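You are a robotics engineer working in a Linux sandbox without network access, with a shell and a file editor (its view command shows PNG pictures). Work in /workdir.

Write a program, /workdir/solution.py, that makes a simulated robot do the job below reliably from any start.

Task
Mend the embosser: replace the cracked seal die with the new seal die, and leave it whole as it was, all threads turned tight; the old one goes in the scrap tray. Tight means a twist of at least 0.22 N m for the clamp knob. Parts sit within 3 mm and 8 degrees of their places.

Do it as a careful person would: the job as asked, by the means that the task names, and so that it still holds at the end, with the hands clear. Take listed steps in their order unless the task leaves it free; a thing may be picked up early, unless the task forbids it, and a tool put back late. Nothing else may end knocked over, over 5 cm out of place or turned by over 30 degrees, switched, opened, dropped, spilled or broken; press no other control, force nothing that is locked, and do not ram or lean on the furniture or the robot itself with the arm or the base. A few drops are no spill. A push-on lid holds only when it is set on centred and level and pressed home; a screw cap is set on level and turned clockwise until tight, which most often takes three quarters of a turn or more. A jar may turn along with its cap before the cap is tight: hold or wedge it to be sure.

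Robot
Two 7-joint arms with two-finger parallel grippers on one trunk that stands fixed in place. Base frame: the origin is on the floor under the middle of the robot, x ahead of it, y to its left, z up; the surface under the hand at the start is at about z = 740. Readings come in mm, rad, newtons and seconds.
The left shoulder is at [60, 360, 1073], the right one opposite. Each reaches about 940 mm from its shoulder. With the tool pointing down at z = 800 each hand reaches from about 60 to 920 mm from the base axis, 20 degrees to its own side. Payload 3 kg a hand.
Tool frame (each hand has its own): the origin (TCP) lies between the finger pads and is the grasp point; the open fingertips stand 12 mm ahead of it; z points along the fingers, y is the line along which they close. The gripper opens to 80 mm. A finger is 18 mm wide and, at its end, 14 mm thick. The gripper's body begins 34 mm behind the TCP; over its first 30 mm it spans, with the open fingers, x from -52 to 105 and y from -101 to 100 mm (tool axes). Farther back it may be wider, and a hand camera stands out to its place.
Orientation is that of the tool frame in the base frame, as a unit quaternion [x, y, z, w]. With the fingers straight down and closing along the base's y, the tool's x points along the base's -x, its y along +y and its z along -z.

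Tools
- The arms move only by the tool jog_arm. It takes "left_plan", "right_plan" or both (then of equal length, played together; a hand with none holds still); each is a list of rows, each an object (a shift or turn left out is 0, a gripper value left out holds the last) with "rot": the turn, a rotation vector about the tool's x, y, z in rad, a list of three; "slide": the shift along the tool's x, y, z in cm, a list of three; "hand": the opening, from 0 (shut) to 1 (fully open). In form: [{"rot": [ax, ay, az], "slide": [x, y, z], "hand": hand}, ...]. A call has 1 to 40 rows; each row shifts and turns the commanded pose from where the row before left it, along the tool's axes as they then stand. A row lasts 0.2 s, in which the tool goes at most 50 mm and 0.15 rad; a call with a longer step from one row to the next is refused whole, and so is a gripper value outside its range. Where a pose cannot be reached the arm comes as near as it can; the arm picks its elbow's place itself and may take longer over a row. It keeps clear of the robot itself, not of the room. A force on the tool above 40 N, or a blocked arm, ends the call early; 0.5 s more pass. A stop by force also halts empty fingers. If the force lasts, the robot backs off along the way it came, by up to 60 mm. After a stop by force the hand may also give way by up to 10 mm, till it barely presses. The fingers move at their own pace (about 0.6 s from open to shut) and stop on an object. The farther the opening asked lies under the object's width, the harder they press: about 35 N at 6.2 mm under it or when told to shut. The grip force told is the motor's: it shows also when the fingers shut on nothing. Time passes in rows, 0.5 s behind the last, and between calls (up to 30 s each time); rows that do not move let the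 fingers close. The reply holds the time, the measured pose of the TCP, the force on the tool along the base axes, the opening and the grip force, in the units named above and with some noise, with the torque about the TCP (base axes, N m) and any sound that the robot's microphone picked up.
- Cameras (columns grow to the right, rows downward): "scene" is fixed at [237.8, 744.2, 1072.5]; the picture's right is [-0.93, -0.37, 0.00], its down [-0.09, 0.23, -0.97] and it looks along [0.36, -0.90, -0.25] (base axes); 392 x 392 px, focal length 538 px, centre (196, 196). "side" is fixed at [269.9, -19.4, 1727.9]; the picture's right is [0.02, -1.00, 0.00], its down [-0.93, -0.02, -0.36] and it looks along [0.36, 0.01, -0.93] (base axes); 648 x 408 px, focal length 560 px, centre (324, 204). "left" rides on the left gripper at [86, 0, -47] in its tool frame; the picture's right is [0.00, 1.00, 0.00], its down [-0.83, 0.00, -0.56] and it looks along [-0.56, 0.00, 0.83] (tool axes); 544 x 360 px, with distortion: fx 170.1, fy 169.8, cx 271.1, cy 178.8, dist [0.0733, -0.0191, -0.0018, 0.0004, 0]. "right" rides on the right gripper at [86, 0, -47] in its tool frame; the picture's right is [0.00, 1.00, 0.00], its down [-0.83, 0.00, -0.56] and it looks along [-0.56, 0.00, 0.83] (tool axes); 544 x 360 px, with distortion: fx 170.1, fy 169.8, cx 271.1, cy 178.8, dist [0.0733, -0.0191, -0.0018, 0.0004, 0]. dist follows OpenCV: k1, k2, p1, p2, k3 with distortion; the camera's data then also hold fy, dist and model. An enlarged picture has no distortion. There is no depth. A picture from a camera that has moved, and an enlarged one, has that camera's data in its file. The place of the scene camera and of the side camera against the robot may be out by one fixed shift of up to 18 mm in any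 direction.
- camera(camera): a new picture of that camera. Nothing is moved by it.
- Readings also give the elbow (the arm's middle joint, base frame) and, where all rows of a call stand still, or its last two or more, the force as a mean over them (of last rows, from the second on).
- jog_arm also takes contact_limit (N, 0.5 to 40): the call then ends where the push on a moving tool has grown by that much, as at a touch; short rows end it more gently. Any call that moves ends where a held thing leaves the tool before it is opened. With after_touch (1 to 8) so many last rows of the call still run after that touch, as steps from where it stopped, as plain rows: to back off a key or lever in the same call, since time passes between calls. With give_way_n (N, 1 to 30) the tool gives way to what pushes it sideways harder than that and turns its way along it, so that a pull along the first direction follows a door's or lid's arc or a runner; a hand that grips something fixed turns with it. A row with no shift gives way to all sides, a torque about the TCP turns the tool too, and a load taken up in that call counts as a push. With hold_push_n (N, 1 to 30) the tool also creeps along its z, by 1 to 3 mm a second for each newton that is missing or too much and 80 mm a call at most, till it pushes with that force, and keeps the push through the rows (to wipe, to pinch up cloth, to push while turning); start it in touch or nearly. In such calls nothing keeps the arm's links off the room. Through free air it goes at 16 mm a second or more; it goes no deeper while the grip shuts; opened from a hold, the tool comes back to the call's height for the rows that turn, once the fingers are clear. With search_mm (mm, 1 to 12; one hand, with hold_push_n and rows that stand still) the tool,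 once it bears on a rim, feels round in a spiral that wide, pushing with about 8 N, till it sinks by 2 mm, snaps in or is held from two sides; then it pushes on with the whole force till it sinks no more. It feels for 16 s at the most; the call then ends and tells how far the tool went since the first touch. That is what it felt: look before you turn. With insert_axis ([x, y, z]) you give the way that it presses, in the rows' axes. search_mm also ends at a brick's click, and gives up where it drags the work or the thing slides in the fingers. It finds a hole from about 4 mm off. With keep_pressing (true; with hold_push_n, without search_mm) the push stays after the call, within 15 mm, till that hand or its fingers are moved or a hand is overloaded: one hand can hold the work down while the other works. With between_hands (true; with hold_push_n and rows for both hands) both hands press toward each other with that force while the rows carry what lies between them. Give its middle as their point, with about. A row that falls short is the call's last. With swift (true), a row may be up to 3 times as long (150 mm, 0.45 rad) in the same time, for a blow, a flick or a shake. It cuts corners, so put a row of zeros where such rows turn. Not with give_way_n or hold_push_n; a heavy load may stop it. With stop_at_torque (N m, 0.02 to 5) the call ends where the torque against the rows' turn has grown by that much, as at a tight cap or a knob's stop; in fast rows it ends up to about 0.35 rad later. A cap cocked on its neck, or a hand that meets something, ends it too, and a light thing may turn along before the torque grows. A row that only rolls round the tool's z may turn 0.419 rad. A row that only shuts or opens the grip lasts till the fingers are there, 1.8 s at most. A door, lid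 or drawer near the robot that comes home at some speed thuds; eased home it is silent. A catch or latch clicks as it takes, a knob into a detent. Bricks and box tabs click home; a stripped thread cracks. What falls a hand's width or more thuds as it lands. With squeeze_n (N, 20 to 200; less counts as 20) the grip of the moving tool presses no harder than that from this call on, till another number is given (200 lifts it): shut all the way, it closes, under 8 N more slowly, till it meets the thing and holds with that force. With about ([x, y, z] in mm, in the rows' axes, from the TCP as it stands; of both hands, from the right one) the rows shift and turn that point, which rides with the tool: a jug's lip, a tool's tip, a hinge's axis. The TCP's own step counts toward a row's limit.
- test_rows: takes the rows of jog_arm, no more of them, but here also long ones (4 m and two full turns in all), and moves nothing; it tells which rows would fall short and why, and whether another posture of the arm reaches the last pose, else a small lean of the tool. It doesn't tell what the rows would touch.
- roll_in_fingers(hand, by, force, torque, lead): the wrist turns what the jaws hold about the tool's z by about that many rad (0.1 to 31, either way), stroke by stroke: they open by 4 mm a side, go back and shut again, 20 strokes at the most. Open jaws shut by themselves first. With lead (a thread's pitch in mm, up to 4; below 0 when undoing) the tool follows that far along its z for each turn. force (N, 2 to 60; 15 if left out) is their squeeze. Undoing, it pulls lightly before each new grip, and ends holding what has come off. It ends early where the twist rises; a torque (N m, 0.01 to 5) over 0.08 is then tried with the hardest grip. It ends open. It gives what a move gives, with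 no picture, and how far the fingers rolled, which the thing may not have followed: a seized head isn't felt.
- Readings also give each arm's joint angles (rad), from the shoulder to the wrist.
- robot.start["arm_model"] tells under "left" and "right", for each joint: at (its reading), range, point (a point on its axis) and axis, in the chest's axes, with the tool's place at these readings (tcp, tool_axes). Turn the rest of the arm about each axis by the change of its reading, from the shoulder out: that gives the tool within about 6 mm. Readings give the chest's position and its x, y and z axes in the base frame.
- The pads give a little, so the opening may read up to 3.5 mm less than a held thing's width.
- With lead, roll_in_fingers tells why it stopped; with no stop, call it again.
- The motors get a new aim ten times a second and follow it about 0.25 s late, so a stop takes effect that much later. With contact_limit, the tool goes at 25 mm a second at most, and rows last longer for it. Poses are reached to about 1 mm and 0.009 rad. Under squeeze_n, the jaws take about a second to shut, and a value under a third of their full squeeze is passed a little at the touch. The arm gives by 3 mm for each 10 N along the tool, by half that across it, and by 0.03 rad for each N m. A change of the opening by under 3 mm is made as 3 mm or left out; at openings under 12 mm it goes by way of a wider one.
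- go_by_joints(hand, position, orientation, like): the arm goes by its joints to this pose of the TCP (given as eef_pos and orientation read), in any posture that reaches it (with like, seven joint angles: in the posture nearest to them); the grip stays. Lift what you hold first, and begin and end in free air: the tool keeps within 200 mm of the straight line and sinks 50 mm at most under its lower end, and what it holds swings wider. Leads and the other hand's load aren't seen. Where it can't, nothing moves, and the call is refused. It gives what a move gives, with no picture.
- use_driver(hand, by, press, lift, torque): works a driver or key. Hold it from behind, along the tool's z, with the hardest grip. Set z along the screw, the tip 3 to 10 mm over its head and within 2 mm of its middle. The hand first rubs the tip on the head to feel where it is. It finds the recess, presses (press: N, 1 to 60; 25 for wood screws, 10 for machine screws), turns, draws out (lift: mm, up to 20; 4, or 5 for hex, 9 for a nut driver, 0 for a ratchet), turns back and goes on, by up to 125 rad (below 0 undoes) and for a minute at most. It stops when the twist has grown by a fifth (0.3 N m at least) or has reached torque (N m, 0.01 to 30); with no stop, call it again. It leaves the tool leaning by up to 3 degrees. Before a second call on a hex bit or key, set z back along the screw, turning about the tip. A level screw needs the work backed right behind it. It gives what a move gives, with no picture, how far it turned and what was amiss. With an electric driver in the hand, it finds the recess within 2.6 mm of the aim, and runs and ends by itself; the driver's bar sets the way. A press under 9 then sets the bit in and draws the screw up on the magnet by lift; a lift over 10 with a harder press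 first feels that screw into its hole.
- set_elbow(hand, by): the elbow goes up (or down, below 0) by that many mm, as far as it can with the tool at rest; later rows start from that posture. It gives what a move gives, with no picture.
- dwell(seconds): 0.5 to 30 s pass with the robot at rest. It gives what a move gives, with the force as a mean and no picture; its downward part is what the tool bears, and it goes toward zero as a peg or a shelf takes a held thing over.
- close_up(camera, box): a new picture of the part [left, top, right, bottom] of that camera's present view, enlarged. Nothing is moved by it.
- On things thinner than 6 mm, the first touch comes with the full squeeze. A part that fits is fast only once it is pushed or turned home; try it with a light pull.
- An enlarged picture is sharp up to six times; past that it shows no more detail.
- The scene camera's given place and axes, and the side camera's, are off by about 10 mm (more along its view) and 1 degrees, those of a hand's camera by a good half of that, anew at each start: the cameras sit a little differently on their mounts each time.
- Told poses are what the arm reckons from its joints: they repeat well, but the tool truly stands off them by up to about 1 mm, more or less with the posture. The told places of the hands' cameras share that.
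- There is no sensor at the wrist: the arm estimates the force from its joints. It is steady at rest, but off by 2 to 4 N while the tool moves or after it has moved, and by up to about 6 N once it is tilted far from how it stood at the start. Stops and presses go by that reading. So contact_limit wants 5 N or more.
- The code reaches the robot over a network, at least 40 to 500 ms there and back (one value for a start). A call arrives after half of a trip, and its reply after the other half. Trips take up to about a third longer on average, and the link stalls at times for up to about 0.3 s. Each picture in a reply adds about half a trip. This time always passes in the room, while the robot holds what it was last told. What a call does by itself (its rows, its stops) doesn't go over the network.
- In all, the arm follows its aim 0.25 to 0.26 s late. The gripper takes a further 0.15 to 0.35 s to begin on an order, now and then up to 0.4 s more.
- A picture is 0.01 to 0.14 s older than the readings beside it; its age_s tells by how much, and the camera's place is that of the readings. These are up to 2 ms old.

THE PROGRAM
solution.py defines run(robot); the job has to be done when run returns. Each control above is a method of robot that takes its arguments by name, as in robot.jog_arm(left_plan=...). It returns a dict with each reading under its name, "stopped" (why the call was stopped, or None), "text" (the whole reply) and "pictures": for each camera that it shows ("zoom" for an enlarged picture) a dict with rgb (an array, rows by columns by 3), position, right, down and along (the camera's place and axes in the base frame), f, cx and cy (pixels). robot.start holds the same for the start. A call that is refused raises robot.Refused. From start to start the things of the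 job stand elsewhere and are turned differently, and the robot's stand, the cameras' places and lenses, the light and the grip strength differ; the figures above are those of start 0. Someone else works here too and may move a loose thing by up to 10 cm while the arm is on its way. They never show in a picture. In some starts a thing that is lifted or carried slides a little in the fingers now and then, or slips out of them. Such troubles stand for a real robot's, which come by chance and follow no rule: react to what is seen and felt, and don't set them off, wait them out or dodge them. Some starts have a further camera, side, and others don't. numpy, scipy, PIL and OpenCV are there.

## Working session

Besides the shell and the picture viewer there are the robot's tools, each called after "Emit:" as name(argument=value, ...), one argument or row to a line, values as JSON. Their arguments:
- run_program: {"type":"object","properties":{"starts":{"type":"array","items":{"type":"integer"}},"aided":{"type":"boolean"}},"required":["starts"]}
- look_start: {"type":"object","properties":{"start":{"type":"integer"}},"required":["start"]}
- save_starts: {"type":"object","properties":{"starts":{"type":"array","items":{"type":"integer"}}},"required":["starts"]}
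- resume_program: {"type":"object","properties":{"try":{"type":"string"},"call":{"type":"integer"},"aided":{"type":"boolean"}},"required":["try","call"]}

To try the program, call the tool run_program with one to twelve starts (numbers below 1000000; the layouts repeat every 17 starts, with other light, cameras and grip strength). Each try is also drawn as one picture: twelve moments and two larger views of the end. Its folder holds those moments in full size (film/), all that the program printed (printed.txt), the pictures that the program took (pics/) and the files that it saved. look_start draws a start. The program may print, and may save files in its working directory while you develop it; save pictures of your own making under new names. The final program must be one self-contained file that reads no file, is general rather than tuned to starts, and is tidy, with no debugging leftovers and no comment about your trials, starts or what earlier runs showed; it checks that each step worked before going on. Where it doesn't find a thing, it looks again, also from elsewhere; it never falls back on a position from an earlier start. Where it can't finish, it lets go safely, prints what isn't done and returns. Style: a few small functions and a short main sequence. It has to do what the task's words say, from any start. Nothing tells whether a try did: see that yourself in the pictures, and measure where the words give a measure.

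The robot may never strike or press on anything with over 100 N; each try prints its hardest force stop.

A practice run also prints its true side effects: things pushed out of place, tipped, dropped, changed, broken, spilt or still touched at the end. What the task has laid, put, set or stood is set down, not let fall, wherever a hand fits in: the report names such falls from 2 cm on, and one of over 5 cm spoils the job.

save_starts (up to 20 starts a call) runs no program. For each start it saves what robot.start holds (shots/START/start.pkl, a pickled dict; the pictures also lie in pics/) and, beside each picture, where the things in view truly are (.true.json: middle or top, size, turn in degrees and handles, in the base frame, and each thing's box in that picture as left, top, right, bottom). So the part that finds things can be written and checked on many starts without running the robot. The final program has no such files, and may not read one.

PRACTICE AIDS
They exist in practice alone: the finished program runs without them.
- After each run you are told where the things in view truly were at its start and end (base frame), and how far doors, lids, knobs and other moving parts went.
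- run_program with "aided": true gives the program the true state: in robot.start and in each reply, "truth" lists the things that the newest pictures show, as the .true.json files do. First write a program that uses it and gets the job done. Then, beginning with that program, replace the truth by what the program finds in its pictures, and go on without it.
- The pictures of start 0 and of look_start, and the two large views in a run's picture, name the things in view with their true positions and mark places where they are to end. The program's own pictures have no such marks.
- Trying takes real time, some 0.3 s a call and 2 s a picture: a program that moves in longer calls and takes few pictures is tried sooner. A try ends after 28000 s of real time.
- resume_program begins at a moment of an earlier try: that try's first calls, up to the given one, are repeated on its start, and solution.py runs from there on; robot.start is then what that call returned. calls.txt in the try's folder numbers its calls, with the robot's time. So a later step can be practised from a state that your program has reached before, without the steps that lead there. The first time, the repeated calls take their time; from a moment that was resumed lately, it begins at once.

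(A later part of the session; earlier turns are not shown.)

Emit:
run_program(
  starts=[124,125,126,127,128,129,130,131,132,133,134,135],
)

```text
start 124: the program ran to its end; ended at 562 s after 146 calls; force stops 0; side effects: none; picture: runs/042_start124/film.png
truly, at the start (base frame, mm): seal die middle [669.0, 90.0, 748.0], turned -71.0 degrees; embosser head middle [680.0, -50.0, 806.0], turned -90.0 degrees; clamp knob middle [720.0, -50.0, 842.0], turned -90.0 degrees; cracked seal die middle [642.0, -50.0, 768.0], turned -90.0 degrees; scrap tray top [675.0, 230.0, 744.0], turned -90.0 degrees; embosser plunger middle [640.0, -50.0, 815.0], slid to -0.0 (shut 0.0, open 4.0); scrap tray middle [675.0, 230.0, 754.0], turned -90.0 degrees; leaflet middle [958.0, -122.0, 873.0], turned -100.0 degrees
truly, at the end (base frame, mm): seal die middle [643.0, -50.0, 768.0], turned -92.0 degrees; embosser head middle [680.0, -50.0, 806.0], turned -90.0 degrees; clamp knob middle [720.0, -50.0, 842.0], turned -168.0 degrees; cracked seal die middle [677.0, 228.0, 752.0], turned -120.0 degrees; scrap tray top [675.0, 230.0, 744.0], turned -90.0 degrees; scrap tray middle [675.0, 230.0, 754.0], turned -90.0 degrees
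truly, parts that move: embosser plunger slides from 0 (shut) to 4 (open) mm: -0 at the start, -0 to -0 on the way, -0 at the end
The embosser is mended.

start 125: the program ran to its end; ended at 583 s after 148 calls; force stops 0; side effects: none; picture: runs/042_start125/film.png
truly, at the start (base frame, mm): seal die middle [713.0, -168.0, 748.0], turned -12.0 degrees; embosser head middle [730.0, -50.0, 806.0], turned -90.0 degrees; clamp knob middle [770.0, -50.0, 842.0], turned -90.0 degrees; cracked seal die middle [692.0, -50.0, 768.0], turned -90.0 degrees; scrap tray top [725.0, 230.0, 744.0], turned -90.0 degrees; embosser plunger middle [690.0, -50.0, 815.0], slid to -0.0 (shut 0.0, open 4.0); scrap tray middle [725.0, 230.0, 754.0], turned -90.0 degrees
truly, at the end (base frame, mm): seal die middle [693.0, -50.0, 768.0], turned -90.0 degrees; embosser head middle [730.0, -50.0, 806.0], turned -90.0 degrees; clamp knob middle [770.0, -50.0, 842.0], turned -33.0 degrees; cracked seal die middle [727.0, 231.0, 752.0], turned -61.0 degrees; scrap tray top [725.0, 230.0, 744.0], turned -90.0 degrees; scrap tray middle [725.0, 230.0, 754.0], turned -90.0 degrees
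truly, parts that move: embosser plunger slides from 0 (shut) to 4 (open) mm: -0 at the start, -0 to -0 on the way, -0 at the end
The embosser is mended.

start 126: the program ran to its end; ended at 644 s after 150 calls; force stops 0; side effects: none; picture: runs/042_start126/film.png
truly, at the start (base frame, mm): seal die middle [766.0, -253.0, 748.0], turned 53.0 degrees; embosser head middle [730.0, -50.0, 806.0], turned -90.0 degrees; clamp knob middle [770.0, -50.0, 842.0], turned -90.0 degrees; cracked seal die middle [692.0, -50.0, 768.0], turned -90.0 degrees; scrap tray top [725.0, 230.0, 744.0], turned -90.0 degrees; scrap tray middle [725.0, 230.0, 754.0], turned -90.0 degrees; embosser plunger middle [690.0, -50.0, 815.0], slid to -0.0 (shut 0.0, open 4.0)
truly, at the end (base frame, mm): seal die middle [692.0, -51.0, 768.0], turned -90.0 degrees; embosser head middle [730.0, -50.0, 806.0], turned -90.0 degrees; clamp knob middle [770.0, -50.0, 842.0], turned -123.0 degrees; cracked seal die middle [728.0, 231.0, 752.0], turned -60.0 degrees; scrap tray top [725.0, 230.0, 744.0], turned -90.0 degrees; scrap tray middle [725.0, 230.0, 754.0], turned -90.0 degrees
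truly, parts that move: embosser plunger slides from 0 (shut) to 4 (open) mm: -0 at the start, -0 to -0 on the way, -0 at the end
The embosser is mended.

start 127: the program ran to its end; ended at 589 s after 148 calls; force stops 0; side effects: none; picture: runs/042_start127/film.png
truly, at the start (base frame, mm): seal die middle [588.0, -165.0, 748.0], turned -10.0 degrees; embosser head middle [580.0, -50.0, 806.0], turned -90.0 degrees; clamp knob middle [620.0, -50.0, 842.0], turned -90.0 degrees; cracked seal die middle [542.0, -50.0, 768.0], turned -90.0 degrees; scrap tray top [575.0, 230.0, 744.0], turned -90.0 degrees; embosser plunger middle [540.0, -50.0, 815.0], slid to -0.0 (shut 0.0, open 4.0); scrap tray middle [575.0, 230.0, 754.0], turned -90.0 degrees; leaflet middle [840.0, -51.0, 873.0], turned -94.0 degrees
truly, at the end (base frame, mm): seal die middle [543.0, -51.0, 768.0], turned -90.0 degrees; embosser head middle [580.0, -50.0, 806.0], turned -90.0 degrees; clamp knob middle [620.0, -50.0, 842.0], turned 102.0 degrees; cracked seal die middle [577.0, 228.0, 752.0], turned -120.0 degrees; scrap tray top [575.0, 230.0, 744.0], turned -90.0 degrees; scrap tray middle [575.0, 230.0, 754.0], turned -90.0 degrees
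truly, parts that move: embosser plunger slides from 0 (shut) to 4 (open) mm: -0 at the start, -0 to -0 on the way, -0 at the end
The embosser is mended.

start 128: the program ran to its end; ended at 609 s after 148 calls; force stops 0; side effects: none; picture: runs/042_start128/film.png
truly, at the start (base frame, mm): seal die middle [704.0, -256.0, 748.0], turned 119.0 degrees; embosser head middle [730.0, -100.0, 806.0], turned -90.0 degrees; clamp knob middle [770.0, -100.0, 842.0], turned -90.0 degrees; cracked seal die middle [692.0, -100.0, 768.0], turned -90.0 degrees; scrap tray top [725.0, 180.0, 744.0], turned -90.0 degrees; embosser plunger middle [690.0, -100.0, 815.0], slid to -0.0 (shut 0.0, open 4.0); scrap tray middle [725.0, 180.0, 754.0], turned -90.0 degrees
truly, at the end (base frame, mm): seal die middle [693.0, -100.0, 768.0], turned -89.0 degrees; embosser head middle [730.0, -100.0, 806.0], turned -90.0 degrees; clamp knob middle [770.0, -100.0, 842.0], turned -149.0 degrees; cracked seal die middle [723.0, 179.0, 752.0], turned 121.0 degrees; scrap tray top [725.0, 180.0, 744.0], turned -90.0 degrees; scrap tray middle [725.0, 180.0, 754.0], turned -90.0 degrees
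truly, parts that move: embosser plunger slides from 0 (shut) to 4 (open) mm: -0 at the start, -0 to -0 on the way, -0 at the end
The embosser is mended.

start 129: the program ran to its end; ended at 594 s after 169 calls; force stops 0; side effects: none; picture: runs/042_start129/film.png
truly, at the start (base frame, mm): seal die middle [600.0, -131.0, 748.0], turned 179.0 degrees; embosser head middle [730.0, -150.0, 806.0], turned -90.0 degrees; clamp knob middle [770.0, -150.0, 842.0], turned -90.0 degrees; cracked seal die middle [692.0, -150.0, 768.0], turned -90.0 degrees; scrap tray top [725.0, 130.0, 744.0], turned -90.0 degrees; embosser plunger middle [690.0, -150.0, 815.0], slid to -0.0 (shut 0.0, open 4.0); scrap tray middle [725.0, 130.0, 754.0], turned -90.0 degrees
truly, at the end (base frame, mm): seal die middle [693.0, -150.0, 768.0], turned -89.0 degrees; embosser head middle [730.0, -150.0, 806.0], turned -90.0 degrees; clamp knob middle [770.0, -150.0, 842.0], turned -57.0 degrees; cracked seal die middle [723.0, 132.0, 752.0], turned 62.0 degrees; scrap tray top [725.0, 130.0, 744.0], turned -90.0 degrees; embosser plunger middle [690.0, -150.0, 815.0], slid to -0.0 (shut 0.0, open 4.0)
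truly, parts that move: embosser plunger slides from 0 (shut) to 4 (open) mm: -0 at the start, -0 to -0 on the way, -0 at the end
The embosser is mended.

start 130: the program ran to its end; ended at 604 s after 146 calls; force stops 0; side effects: none; picture: runs/042_start130/film.png
truly, at the start (base frame, mm): seal die middle [751.0, 44.0, 748.0], turned -135.0 degrees; embosser head middle [730.0, -100.0, 806.0], turned -90.0 degrees; clamp knob middle [770.0, -100.0, 842.0], turned -90.0 degrees; cracked seal die middle [692.0, -100.0, 768.0], turned -90.0 degrees; scrap tray top [725.0, 180.0, 744.0], turned -90.0 degrees; embosser plunger middle [690.0, -100.0, 815.0], slid to -0.0 (shut 0.0, open 4.0); scrap tray middle [725.0, 180.0, 754.0], turned -90.0 degrees
truly, at the end (base frame, mm): seal die middle [693.0, -101.0, 768.0], turned -90.0 degrees; embosser head middle [730.0, -100.0, 806.0], turned -90.0 degrees; clamp knob middle [770.0, -100.0, 842.0], turned 9.0 degrees; cracked seal die middle [728.0, 178.0, 752.0], turned -120.0 degrees; scrap tray top [725.0, 180.0, 744.0], turned -90.0 degrees; scrap tray middle [725.0, 180.0, 754.0], turned -90.0 degrees
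truly, parts that move: embosser plunger slides from 0 (shut) to 4 (open) mm: -0 at the start, -0 to -0 on the way, -0 at the end
The embosser is mended.

start 131: the program ran to its end; ended at 531 s after 128 calls; force stops 0; side effects: none; picture: runs/042_start131/film.png
truly, at the start (base frame, mm): seal die middle [440.0, -73.0, 748.0], turned -60.0 degrees; embosser head middle [580.0, -150.0, 806.0], turned -90.0 degrees; clamp knob middle [620.0, -150.0, 842.0], turned -90.0 degrees; cracked seal die middle [542.0, -150.0, 768.0], turned -90.0 degrees; scrap tray top [575.0, 130.0, 744.0], turned -90.0 degrees; embosser plunger middle [540.0, -150.0, 815.0], slid to -0.0 (shut 0.0, open 4.0); scrap tray middle [575.0, 130.0, 754.0], turned -90.0 degrees; leaflet middle [889.0, -42.0, 873.0], turned -69.0 degrees
truly, at the end (base frame, mm): seal die middle [543.0, -150.0, 768.0], turned -90.0 degrees; embosser head middle [580.0, -150.0, 806.0], turned -90.0 degrees; clamp knob middle [620.0, -150.0, 842.0], turned -34.0 degrees; cracked seal die middle [578.0, 129.0, 752.0], turned -121.0 degrees; scrap tray top [575.0, 130.0, 744.0], turned -90.0 degrees; embosser plunger middle [540.0, -150.0, 815.0], slid to -0.0 (shut 0.0, open 4.0); scrap tray middle [575.0, 130.0, 754.0], turned -90.0 degrees
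truly, parts that move: embosser plunger slides from 0 (shut) to 4 (open) mm: -0 at the start, -0 to -0 on the way, -0 at the end
The embosser is mended.

start 132: the program ran to its end; ended at 608 s after 147 calls; force stops 0; side effects: none; picture: runs/042_start132/film.png
truly, at the start (base frame, mm): seal die middle [722.0, -228.0, 748.0], turned 6.0 degrees; embosser head middle [680.0, -50.0, 806.0], turned -90.0 degrees; clamp knob middle [720.0, -50.0, 842.0], turned -90.0 degrees; cracked seal die middle [642.0, -50.0, 768.0], turned -90.0 degrees; scrap tray top [675.0, 230.0, 744.0], turned -90.0 degrees; embosser plunger middle [640.0, -50.0, 815.0], slid to -0.0 (shut 0.0, open 4.0); scrap tray middle [675.0, 230.0, 754.0], turned -90.0 degrees
truly, at the end (base frame, mm): seal die middle [643.0, -51.0, 768.0], turned -92.0 degrees; embosser head middle [680.0, -50.0, 806.0], turned -90.0 degrees; clamp knob middle [720.0, -50.0, 842.0], turned 9.0 degrees; cracked seal die middle [672.0, 228.0, 752.0], turned 119.0 degrees; scrap tray top [675.0, 230.0, 744.0], turned -90.0 degrees; scrap tray middle [675.0, 230.0, 754.0], turned -90.0 degrees
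truly, parts that move: embosser plunger slides from 0 (shut) to 4 (open) mm: -0 at the start, -0 to -0 on the way, -0 at the end
The embosser is mended.

start 133: the program ran to its end; ended at 602 s after 148 calls; force stops 0; side effects: none; picture: runs/042_start133/film.png
truly, at the start (base frame, mm): seal die middle [517.0, -133.0, 748.0], turned 104.0 degrees; embosser head middle [630.0, 0.0, 806.0], turned -90.0 degrees; clamp knob middle [670.0, 0.0, 842.0], turned -90.0 degrees; cracked seal die middle [592.0, 0.0, 768.0], turned -90.0 degrees; scrap tray top [625.0, 280.0, 744.0], turned -90.0 degrees; embosser plunger middle [590.0, 0.0, 815.0], slid to -0.0 (shut 0.0, open 4.0); scrap tray middle [625.0, 280.0, 754.0], turned -90.0 degrees; leaflet middle [859.0, 22.0, 873.0], turned -81.0 degrees
truly, at the end (base frame, mm): seal die middle [593.0, 0.0, 768.0], turned -93.0 degrees; embosser head middle [630.0, 0.0, 806.0], turned -90.0 degrees; clamp knob middle [670.0, 0.0, 842.0], turned -168.0 degrees; cracked seal die middle [624.0, 279.0, 752.0], turned 120.0 degrees; scrap tray top [625.0, 280.0, 744.0], turned -90.0 degrees; scrap tray middle [625.0, 280.0, 754.0], turned -90.0 degrees
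truly, parts that move: embosser plunger slides from 0 (shut) to 4 (open) mm: -0 at the start, -0 to -0 on the way, -0 at the end
The embosser is mended.

start 134: the program ran to its end; ended at 645 s after 148 calls; force stops 0; side effects: none; picture: runs/042_start134/film.png
truly, at the start (base frame, mm): seal die middle [729.0, -302.0, 748.0], turned -66.0 degrees; embosser head middle [630.0, -50.0, 806.0], turned -90.0 degrees; clamp knob middle [670.0, -50.0, 842.0], turned -90.0 degrees; cracked seal die middle [592.0, -50.0, 768.0], turned -90.0 degrees; scrap tray top [625.0, 230.0, 744.0], turned -90.0 degrees; embosser plunger middle [590.0, -50.0, 815.0], slid to -0.0 (shut 0.0, open 4.0); scrap tray middle [625.0, 230.0, 754.0], turned -90.0 degrees
truly, at the end (base frame, mm): seal die middle [592.0, -51.0, 768.0], turned -89.0 degrees; embosser head middle [630.0, -50.0, 806.0], turned -90.0 degrees; clamp knob middle [670.0, -50.0, 842.0], turned -32.0 degrees; cracked seal die middle [627.0, 232.0, 752.0], turned -59.0 degrees; scrap tray top [625.0, 230.0, 744.0], turned -90.0 degrees; scrap tray middle [625.0, 230.0, 754.0], turned -90.0 degrees
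truly, parts that move: embosser plunger slides from 0 (shut) to 4 (open) mm: -0 at the start, -0 to -0 on the way, -0 at the end
The embosser is mended.

start 135: the program ran to its end; ended at 612 s after 148 calls; force stops 0; side effects: none; picture: runs/042_start135/film.png
truly, at the start (base frame, mm): seal die middle [546.0, -77.0, 748.0], turned 130.0 degrees; embosser head middle [630.0, 50.0, 806.0], turned -90.0 degrees; clamp knob middle [670.0, 50.0, 842.0], turned -90.0 degrees; cracked seal die middle [592.0, 50.0, 768.0], turned -90.0 degrees; scrap tray top [625.0, 330.0, 744.0], turned -90.0 degrees; embosser plunger middle [590.0, 50.0, 815.0], slid to -0.0 (shut 0.0, open 4.0); scrap tray middle [625.0, 330.0, 754.0], turned -90.0 degrees
truly, at the end (base frame, mm): seal die middle [592.0, 50.0, 768.0], turned -90.0 degrees; embosser head middle [630.0, 50.0, 806.0], turned -90.0 degrees; clamp knob middle [670.0, 50.0, 842.0], turned 125.0 degrees; cracked seal die middle [628.0, 328.0, 752.0], turned -120.0 degrees; scrap tray top [625.0, 330.0, 744.0], turned -90.0 degrees; scrap tray middle [625.0, 330.0, 754.0], turned -90.0 degrees
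truly, parts that move: embosser plunger slides from 0 (shut) to 4 (open) mm: -0 at the start, -0 to -0 on the way, -0 at the end
The embosser is mended.
```

View /workdir/runs/042_start129/film.png

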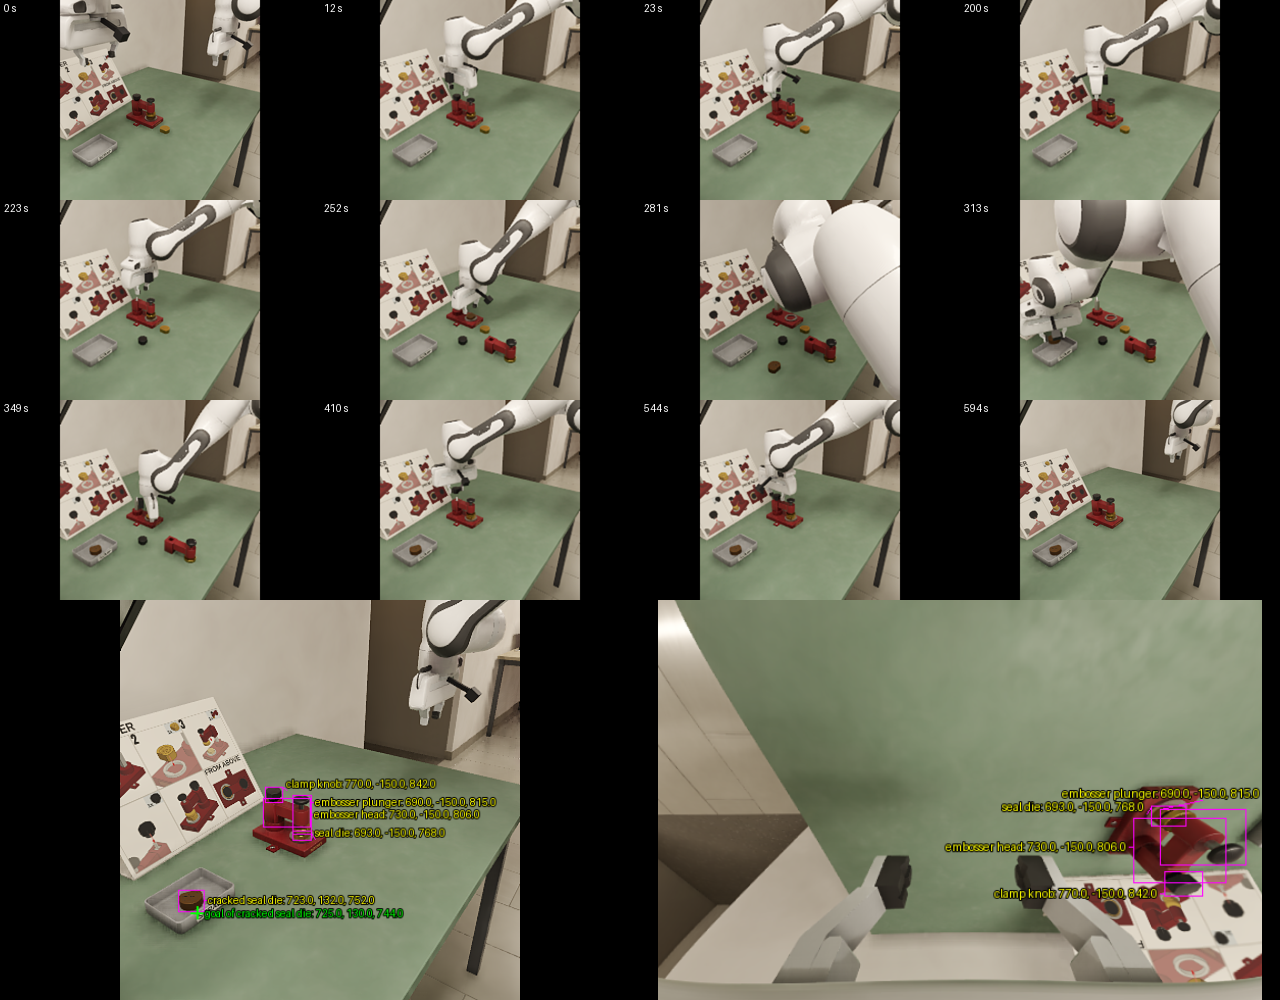

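```bash
cd /workdir && cp solution.py dev/final_042.py && for s in $(seq 124 135); do echo "== $s: $(cat runs/042_start$s/printed.txt | tr '\n' '|')"; done; ls runs/042_start129 runs/042_start129/film; tail -12 runs/042_start129/calls.txt | cut -c1-260
```

```text
== 124: The embosser is mended.|
== 125: The embosser is mended.|
== 126: The embosser is mended.|
== 127: The embosser is mended.|
== 128: The embosser is mended.|
== 129: The embosser is mended.|
== 130: The embosser is mended.|
== 131: The embosser is mended.|
== 132: The embosser is mended.|
== 133: The embosser is mended.|
== 134: The embosser is mended.|
== 135: The embosser is mended.|
runs/042_start129:
calls.txt
film
film.png
pics
printed.txt
solution.py

runs/042_start129/film:
00_0s.png
01_12s.png
02_23s.png
03_200s.png
04_223s.png
05_252s.png
06_281s.png
07_313s.png
08_349s.png
09_410s.png
10_544s.png
11_594s.png
158 410.2 s close_up
159 411.4 s jog_arm
160 413.3 s jog_arm
161 414.4 s jog_arm
162 415.4 s jog_arm
163 480.0 s roll_in_fingers
164 544.1 s roll_in_fingers
165 587.9 s roll_in_fingers
166 589.5 s jog_arm
167 589.5 s close_up
168 590.8 s jog_arm
169 593.6 s jog_arm
```

Emit:
run_program(
  starts=[136,137,138,139,140,141,142,143,144,145,146,147],
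)

```text
start 136: the program ran to its end; ended at 568 s after 146 calls; force stops 0; side effects: none; picture: runs/043_start136/film.png
truly, at the start (base frame, mm): seal die middle [587.0, -179.0, 748.0], turned 122.0 degrees; embosser head middle [630.0, -50.0, 806.0], turned -90.0 degrees; clamp knob middle [670.0, -50.0, 842.0], turned -90.0 degrees; cracked seal die middle [592.0, -50.0, 768.0], turned -90.0 degrees; scrap tray top [625.0, 230.0, 744.0], turned -90.0 degrees; scrap tray middle [625.0, 230.0, 754.0], turned -90.0 degrees; embosser plunger middle [590.0, -50.0, 815.0], slid to -0.0 (shut 0.0, open 4.0)
truly, at the end (base frame, mm): seal die middle [593.0, -51.0, 768.0], turned -91.0 degrees; embosser head middle [630.0, -50.0, 806.0], turned -90.0 degrees; clamp knob middle [670.0, -50.0, 842.0], turned -146.0 degrees; cracked seal die middle [627.0, 231.0, 752.0], turned -60.0 degrees; scrap tray top [625.0, 230.0, 744.0], turned -90.0 degrees; scrap tray middle [625.0, 230.0, 754.0], turned -90.0 degrees
truly, parts that move: embosser plunger slides from 0 (shut) to 4 (open) mm: -0 at the start, -0 to -0 on the way, -0 at the end
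The embosser is mended.

start 137: the program ran to its end; ended at 609 s after 171 calls; force stops 0; side effects: none; picture: runs/043_start137/film.png
truly, at the start (base frame, mm): seal die middle [793.0, -17.0, 748.0], turned 139.0 degrees; embosser head middle [680.0, -50.0, 806.0], turned -90.0 degrees; clamp knob middle [720.0, -50.0, 842.0], turned -90.0 degrees; cracked seal die middle [642.0, -50.0, 768.0], turned -90.0 degrees; scrap tray top [675.0, 230.0, 744.0], turned -90.0 degrees; embosser plunger middle [640.0, -50.0, 815.0], slid to -0.0 (shut 0.0, open 4.0); scrap tray middle [675.0, 230.0, 754.0], turned -90.0 degrees
truly, at the end (base frame, mm): seal die middle [643.0, -49.0, 768.0], turned -90.0 degrees; embosser head middle [680.0, -50.0, 806.0], turned -90.0 degrees; clamp knob middle [720.0, -50.0, 842.0], turned 101.0 degrees; cracked seal die middle [678.0, 229.0, 752.0], turned -119.0 degrees; scrap tray top [675.0, 230.0, 744.0], turned -90.0 degrees; scrap tray middle [675.0, 230.0, 754.0], turned -90.0 degrees
truly, parts that move: embosser plunger slides from 0 (shut) to 4 (open) mm: -0 at the start, -0 to -0 on the way, -0 at the end
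The embosser is mended.

start 138: the program ran to its end; ended at 617 s after 150 calls; force stops 0; side effects: none; picture: runs/043_start138/film.png
truly, at the start (base frame, mm): seal die middle [666.0, 124.0, 748.0], turned 116.0 degrees; embosser head middle [730.0, 0.0, 806.0], turned -90.0 degrees; clamp knob middle [770.0, 0.0, 842.0], turned -90.0 degrees; cracked seal die middle [692.0, 0.0, 768.0], turned -90.0 degrees; scrap tray top [725.0, 280.0, 744.0], turned -90.0 degrees; embosser plunger middle [690.0, 0.0, 815.0], slid to -0.0 (shut 0.0, open 4.0); scrap tray middle [725.0, 280.0, 754.0], turned -90.0 degrees
truly, at the end (base frame, mm): seal die middle [693.0, 0.0, 768.0], turned -94.0 degrees; embosser head middle [730.0, 0.0, 806.0], turned -90.0 degrees; clamp knob middle [770.0, 0.0, 842.0], turned -101.0 degrees; cracked seal die middle [728.0, 278.0, 752.0], turned -120.0 degrees; scrap tray top [725.0, 280.0, 744.0], turned -90.0 degrees; scrap tray middle [725.0, 280.0, 754.0], turned -90.0 degrees
truly, parts that move: embosser plunger slides from 0 (shut) to 4 (open) mm: -0 at the start, -0 to -0 on the way, -0 at the end
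The embosser is mended.

start 139: the program ran to its end; ended at 617 s after 145 calls; force stops 0; side effects: none; picture: runs/043_start139/film.png
truly, at the start (base frame, mm): seal die middle [613.0, 100.0, 748.0], turned -98.0 degrees; embosser head middle [680.0, 0.0, 806.0], turned -90.0 degrees; clamp knob middle [720.0, 0.0, 842.0], turned -90.0 degrees; cracked seal die middle [642.0, 0.0, 768.0], turned -90.0 degrees; scrap tray top [675.0, 280.0, 744.0], turned -90.0 degrees; embosser plunger middle [640.0, 0.0, 815.0], slid to -0.0 (shut 0.0, open 4.0); scrap tray middle [675.0, 280.0, 754.0], turned -90.0 degrees
truly, at the end (base frame, mm): seal die middle [643.0, 1.0, 768.0], turned -90.0 degrees; embosser head middle [680.0, 0.0, 806.0], turned -90.0 degrees; clamp knob middle [720.0, 0.0, 842.0], turned 78.0 degrees; cracked seal die middle [678.0, 279.0, 752.0], turned -120.0 degrees; scrap tray top [675.0, 280.0, 744.0], turned -90.0 degrees; scrap tray middle [675.0, 280.0, 754.0], turned -90.0 degrees
truly, parts that move: embosser plunger slides from 0 (shut) to 4 (open) mm: -0 at the start, -0 to -0 on the way, -0 at the end
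The embosser is mended.

start 140: the program ran to its end; ended at 588 s after 135 calls; force stops 0; side effects: none; picture: runs/043_start140/film.png
truly, at the start (base frame, mm): seal die middle [690.0, -242.0, 748.0], turned 44.0 degrees; embosser head middle [630.0, -150.0, 806.0], turned -90.0 degrees; clamp knob middle [670.0, -150.0, 842.0], turned -90.0 degrees; cracked seal die middle [592.0, -150.0, 768.0], turned -90.0 degrees; scrap tray top [625.0, 130.0, 744.0], turned -90.0 degrees; scrap tray middle [625.0, 130.0, 754.0], turned -90.0 degrees; embosser plunger middle [590.0, -150.0, 815.0], slid to -0.0 (shut 0.0, open 4.0)
truly, at the end (base frame, mm): seal die middle [593.0, -150.0, 768.0], turned -90.0 degrees; embosser head middle [630.0, -150.0, 806.0], turned -90.0 degrees; clamp knob middle [670.0, -150.0, 842.0], turned 148.0 degrees; cracked seal die middle [627.0, 129.0, 752.0], turned -120.0 degrees; scrap tray top [625.0, 130.0, 744.0], turned -90.0 degrees; embosser plunger middle [590.0, -150.0, 815.0], slid to -0.0 (shut 0.0, open 4.0); scrap tray middle [625.0, 130.0, 754.0], turned -90.0 degrees
truly, parts that move: embosser plunger slides from 0 (shut) to 4 (open) mm: -0 at the start, -0 to -0 on the way, -0 at the end
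The embosser is mended.

start 141: the program ran to its end; ended at 610 s after 161 calls; force stops 0; side effects: none; picture: runs/043_start141/film.png
truly, at the start (base frame, mm): seal die middle [669.0, 90.0, 748.0], turned -71.0 degrees; embosser head middle [680.0, -50.0, 806.0], turned -90.0 degrees; clamp knob middle [720.0, -50.0, 842.0], turned -90.0 degrees; cracked seal die middle [642.0, -50.0, 768.0], turned -90.0 degrees; scrap tray top [675.0, 230.0, 744.0], turned -90.0 degrees; embosser plunger middle [640.0, -50.0, 815.0], slid to -0.0 (shut 0.0, open 4.0); scrap tray middle [675.0, 230.0, 754.0], turned -90.0 degrees
truly, at the end (base frame, mm): seal die middle [642.0, -50.0, 768.0], turned -91.0 degrees; embosser head middle [680.0, -50.0, 806.0], turned -90.0 degrees; clamp knob middle [720.0, -50.0, 842.0], turned -79.0 degrees; cracked seal die middle [679.0, 228.0, 752.0], turned -120.0 degrees; scrap tray top [675.0, 230.0, 744.0], turned -90.0 degrees; scrap tray middle [675.0, 230.0, 754.0], turned -90.0 degrees
truly, parts that move: embosser plunger slides from 0 (shut) to 4 (open) mm: -0 at the start, -0 to -0 on the way, -0 at the end
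Trying again: the new die has been moved
The embosser is mended.

start 142: the program ran to its end; ended at 601 s after 164 calls; force stops 0; side effects: none; picture: runs/043_start142/film.png
truly, at the start (base frame, mm): seal die middle [713.0, -168.0, 748.0], turned -12.0 degrees; embosser head middle [730.0, -50.0, 806.0], turned -90.0 degrees; clamp knob middle [770.0, -50.0, 842.0], turned -90.0 degrees; cracked seal die middle [692.0, -50.0, 768.0], turned -90.0 degrees; scrap tray top [725.0, 230.0, 744.0], turned -90.0 degrees; scrap tray middle [725.0, 230.0, 754.0], turned -90.0 degrees; embosser plunger middle [690.0, -50.0, 815.0], slid to -0.0 (shut 0.0, open 4.0)
truly, at the end (base frame, mm): seal die middle [693.0, -51.0, 768.0], turned -90.0 degrees; embosser head middle [730.0, -50.0, 806.0], turned -90.0 degrees; clamp knob middle [770.0, -50.0, 842.0], turned -126.0 degrees; cracked seal die middle [723.0, 229.0, 752.0], turned 121.0 degrees; scrap tray top [725.0, 230.0, 744.0], turned -90.0 degrees; scrap tray middle [725.0, 230.0, 754.0], turned -90.0 degrees
truly, parts that move: embosser plunger slides from 0 (shut) to 4 (open) mm: -0 at the start, -0 to -0 on the way, -0 at the end
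Trying again: the head slipped out of the fingers
The embosser is mended.

start 143: the program ran to its end; ended at 668 s after 159 calls; force stops 0; side effects: none; picture: runs/043_start143/film.png
truly, at the start (base frame, mm): seal die middle [766.0, -253.0, 748.0], turned 53.0 degrees; embosser head middle [730.0, -50.0, 806.0], turned -90.0 degrees; clamp knob middle [770.0, -50.0, 842.0], turned -90.0 degrees; cracked seal die middle [692.0, -50.0, 768.0], turned -90.0 degrees; scrap tray top [725.0, 230.0, 744.0], turned -90.0 degrees; embosser plunger middle [690.0, -50.0, 815.0], slid to -0.0 (shut 0.0, open 4.0); scrap tray middle [725.0, 230.0, 754.0], turned -90.0 degrees
truly, at the end (base frame, mm): seal die middle [693.0, -50.0, 768.0], turned -91.0 degrees; embosser head middle [730.0, -50.0, 806.0], turned -91.0 degrees; clamp knob middle [770.0, -50.0, 842.0], turned 101.0 degrees; cracked seal die middle [727.0, 229.0, 752.0], turned -120.0 degrees; scrap tray top [725.0, 230.0, 744.0], turned -90.0 degrees; scrap tray middle [725.0, 230.0, 754.0], turned -90.0 degrees
truly, parts that move: embosser plunger slides from 0 (shut) to 4 (open) mm: -0 at the start, -0 to -0 on the way, -0 at the end
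Trying again: the head has been moved
The embosser is mended.

start 144: the program ran to its end; ended at 576 s after 146 calls; force stops 0; side effects: none; picture: runs/043_start144/film.png
truly, at the start (base frame, mm): seal die middle [588.0, -164.0, 748.0], turned -10.0 degrees; embosser head middle [580.0, -50.0, 806.0], turned -90.0 degrees; clamp knob middle [620.0, -50.0, 842.0], turned -90.0 degrees; cracked seal die middle [542.0, -50.0, 768.0], turned -90.0 degrees; scrap tray top [575.0, 230.0, 744.0], turned -90.0 degrees; embosser plunger middle [540.0, -50.0, 815.0], slid to -0.0 (shut 0.0, open 4.0); scrap tray middle [575.0, 230.0, 754.0], turned -90.0 degrees
truly, at the end (base frame, mm): seal die middle [542.0, -51.0, 768.0], turned -90.0 degrees; embosser head middle [580.0, -50.0, 806.0], turned -90.0 degrees; clamp knob middle [620.0, -50.0, 842.0], turned -101.0 degrees; cracked seal die middle [578.0, 228.0, 752.0], turned -120.0 degrees; scrap tray top [575.0, 230.0, 744.0], turned -90.0 degrees; scrap tray middle [575.0, 230.0, 754.0], turned -90.0 degrees
truly, parts that move: embosser plunger slides from 0 (shut) to 4 (open) mm: -0 at the start, -0 to -0 on the way, -0 at the end
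The embosser is mended.

start 145: the program ran to its end; ended at 870 s after 292 calls; force stops 9, the hardest at 58 N; side effects: none; picture: runs/043_start145/film.png
truly, at the start (base frame, mm): seal die middle [704.0, -256.0, 748.0], turned 119.0 degrees; embosser head middle [730.0, -100.0, 806.0], turned -90.0 degrees; clamp knob middle [770.0, -100.0, 842.0], turned -90.0 degrees; cracked seal die middle [692.0, -100.0, 768.0], turned -90.0 degrees; scrap tray top [725.0, 180.0, 744.0], turned -90.0 degrees; embosser plunger middle [690.0, -100.0, 815.0], slid to -0.0 (shut 0.0, open 4.0); scrap tray middle [725.0, 180.0, 754.0], turned -90.0 degrees
truly, at the end (base frame, mm): seal die middle [693.0, -100.0, 768.0], turned -90.0 degrees; embosser head middle [730.0, -100.0, 806.0], turned -90.0 degrees; clamp knob middle [770.0, -100.0, 842.0], turned 107.0 degrees; cracked seal die middle [728.0, 179.0, 752.0], turned -121.0 degrees; scrap tray top [725.0, 180.0, 744.0], turned -90.0 degrees; scrap tray middle [725.0, 180.0, 754.0], turned -90.0 degrees
truly, parts that move: embosser plunger slides from 0 (shut) to 4 (open) mm: -0 at the start, -0 to -0 on the way, -0 at the end
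Trying again: the knob slipped out of the fingers
Trying again: the head slipped out of the fingers
Trying again: the knob slipped out of the fingers
Trying again: the knob is not where it was put
Trying again: the arm met something on its way
Trying again: the arm met something on its way
Trying again: the knob slipped out of the fingers
Trying again: the arm met something on its way
Trying again: the knob slipped out of the fingers
Trying again: the arm met something on its way
Trying again: the arm met something on its way
Trying again: the knob slipped out of the fingers
Trying again: the arm met something on its way
Trying again: the arm met something on its way
Stopped: the knob could not be brought to the embosser. Not done: knob to the embosser

start 146: the program ran to its end; ended at 614 s after 168 calls; force stops 0; side effects: none; picture: runs/043_start146/film.png
truly, at the start (base frame, mm): seal die middle [600.0, -131.0, 748.0], turned 179.0 degrees; embosser head middle [730.0, -150.0, 806.0], turned -90.0 degrees; clamp knob middle [770.0, -150.0, 842.0], turned -90.0 degrees; cracked seal die middle [692.0, -150.0, 768.0], turned -90.0 degrees; scrap tray top [725.0, 130.0, 744.0], turned -90.0 degrees; embosser plunger middle [690.0, -150.0, 815.0], slid to -0.0 (shut 0.0, open 4.0); scrap tray middle [725.0, 130.0, 754.0], turned -90.0 degrees
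truly, at the end (base frame, mm): seal die middle [693.0, -150.0, 768.0], turned -89.0 degrees; embosser head middle [730.0, -150.0, 806.0], turned -90.0 degrees; clamp knob middle [770.0, -150.0, 842.0], turned -39.0 degrees; cracked seal die middle [722.0, 131.0, 752.0], turned 60.0 degrees; scrap tray top [725.0, 130.0, 744.0], turned -90.0 degrees; embosser plunger middle [690.0, -150.0, 815.0], slid to -0.0 (shut 0.0, open 4.0)
truly, parts that move: embosser plunger slides from 0 (shut) to 4 (open) mm: -0 at the start, -0 to -0 on the way, -0 at the end
The embosser is mended.

start 147: the program ran to its end; ended at 611 s after 167 calls; force stops 0; side effects: none; picture: runs/043_start147/film.png
truly, at the start (base frame, mm): seal die middle [751.0, 44.0, 748.0], turned -135.0 degrees; embosser head middle [730.0, -100.0, 806.0], turned -90.0 degrees; clamp knob middle [770.0, -100.0, 842.0], turned -90.0 degrees; cracked seal die middle [692.0, -100.0, 768.0], turned -90.0 degrees; scrap tray top [725.0, 180.0, 744.0], turned -90.0 degrees; embosser plunger middle [690.0, -100.0, 815.0], slid to -0.0 (shut 0.0, open 4.0); scrap tray middle [725.0, 180.0, 754.0], turned -90.0 degrees
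truly, at the end (base frame, mm): seal die middle [693.0, -100.0, 768.0], turned -89.0 degrees; embosser head middle [730.0, -100.0, 806.0], turned -91.0 degrees; clamp knob middle [770.0, -100.0, 842.0], turned 101.0 degrees; cracked seal die middle [728.0, 179.0, 752.0], turned -120.0 degrees; scrap tray top [725.0, 180.0, 744.0], turned -90.0 degrees; scrap tray middle [725.0, 180.0, 754.0], turned -90.0 degrees
truly, parts that move: embosser plunger slides from 0 (shut) to 4 (open) mm: -0 at the start, -0 to -0 on the way, -0 at the end
Trying again: the new die slipped out of the fingers
The embosser is mended.
```

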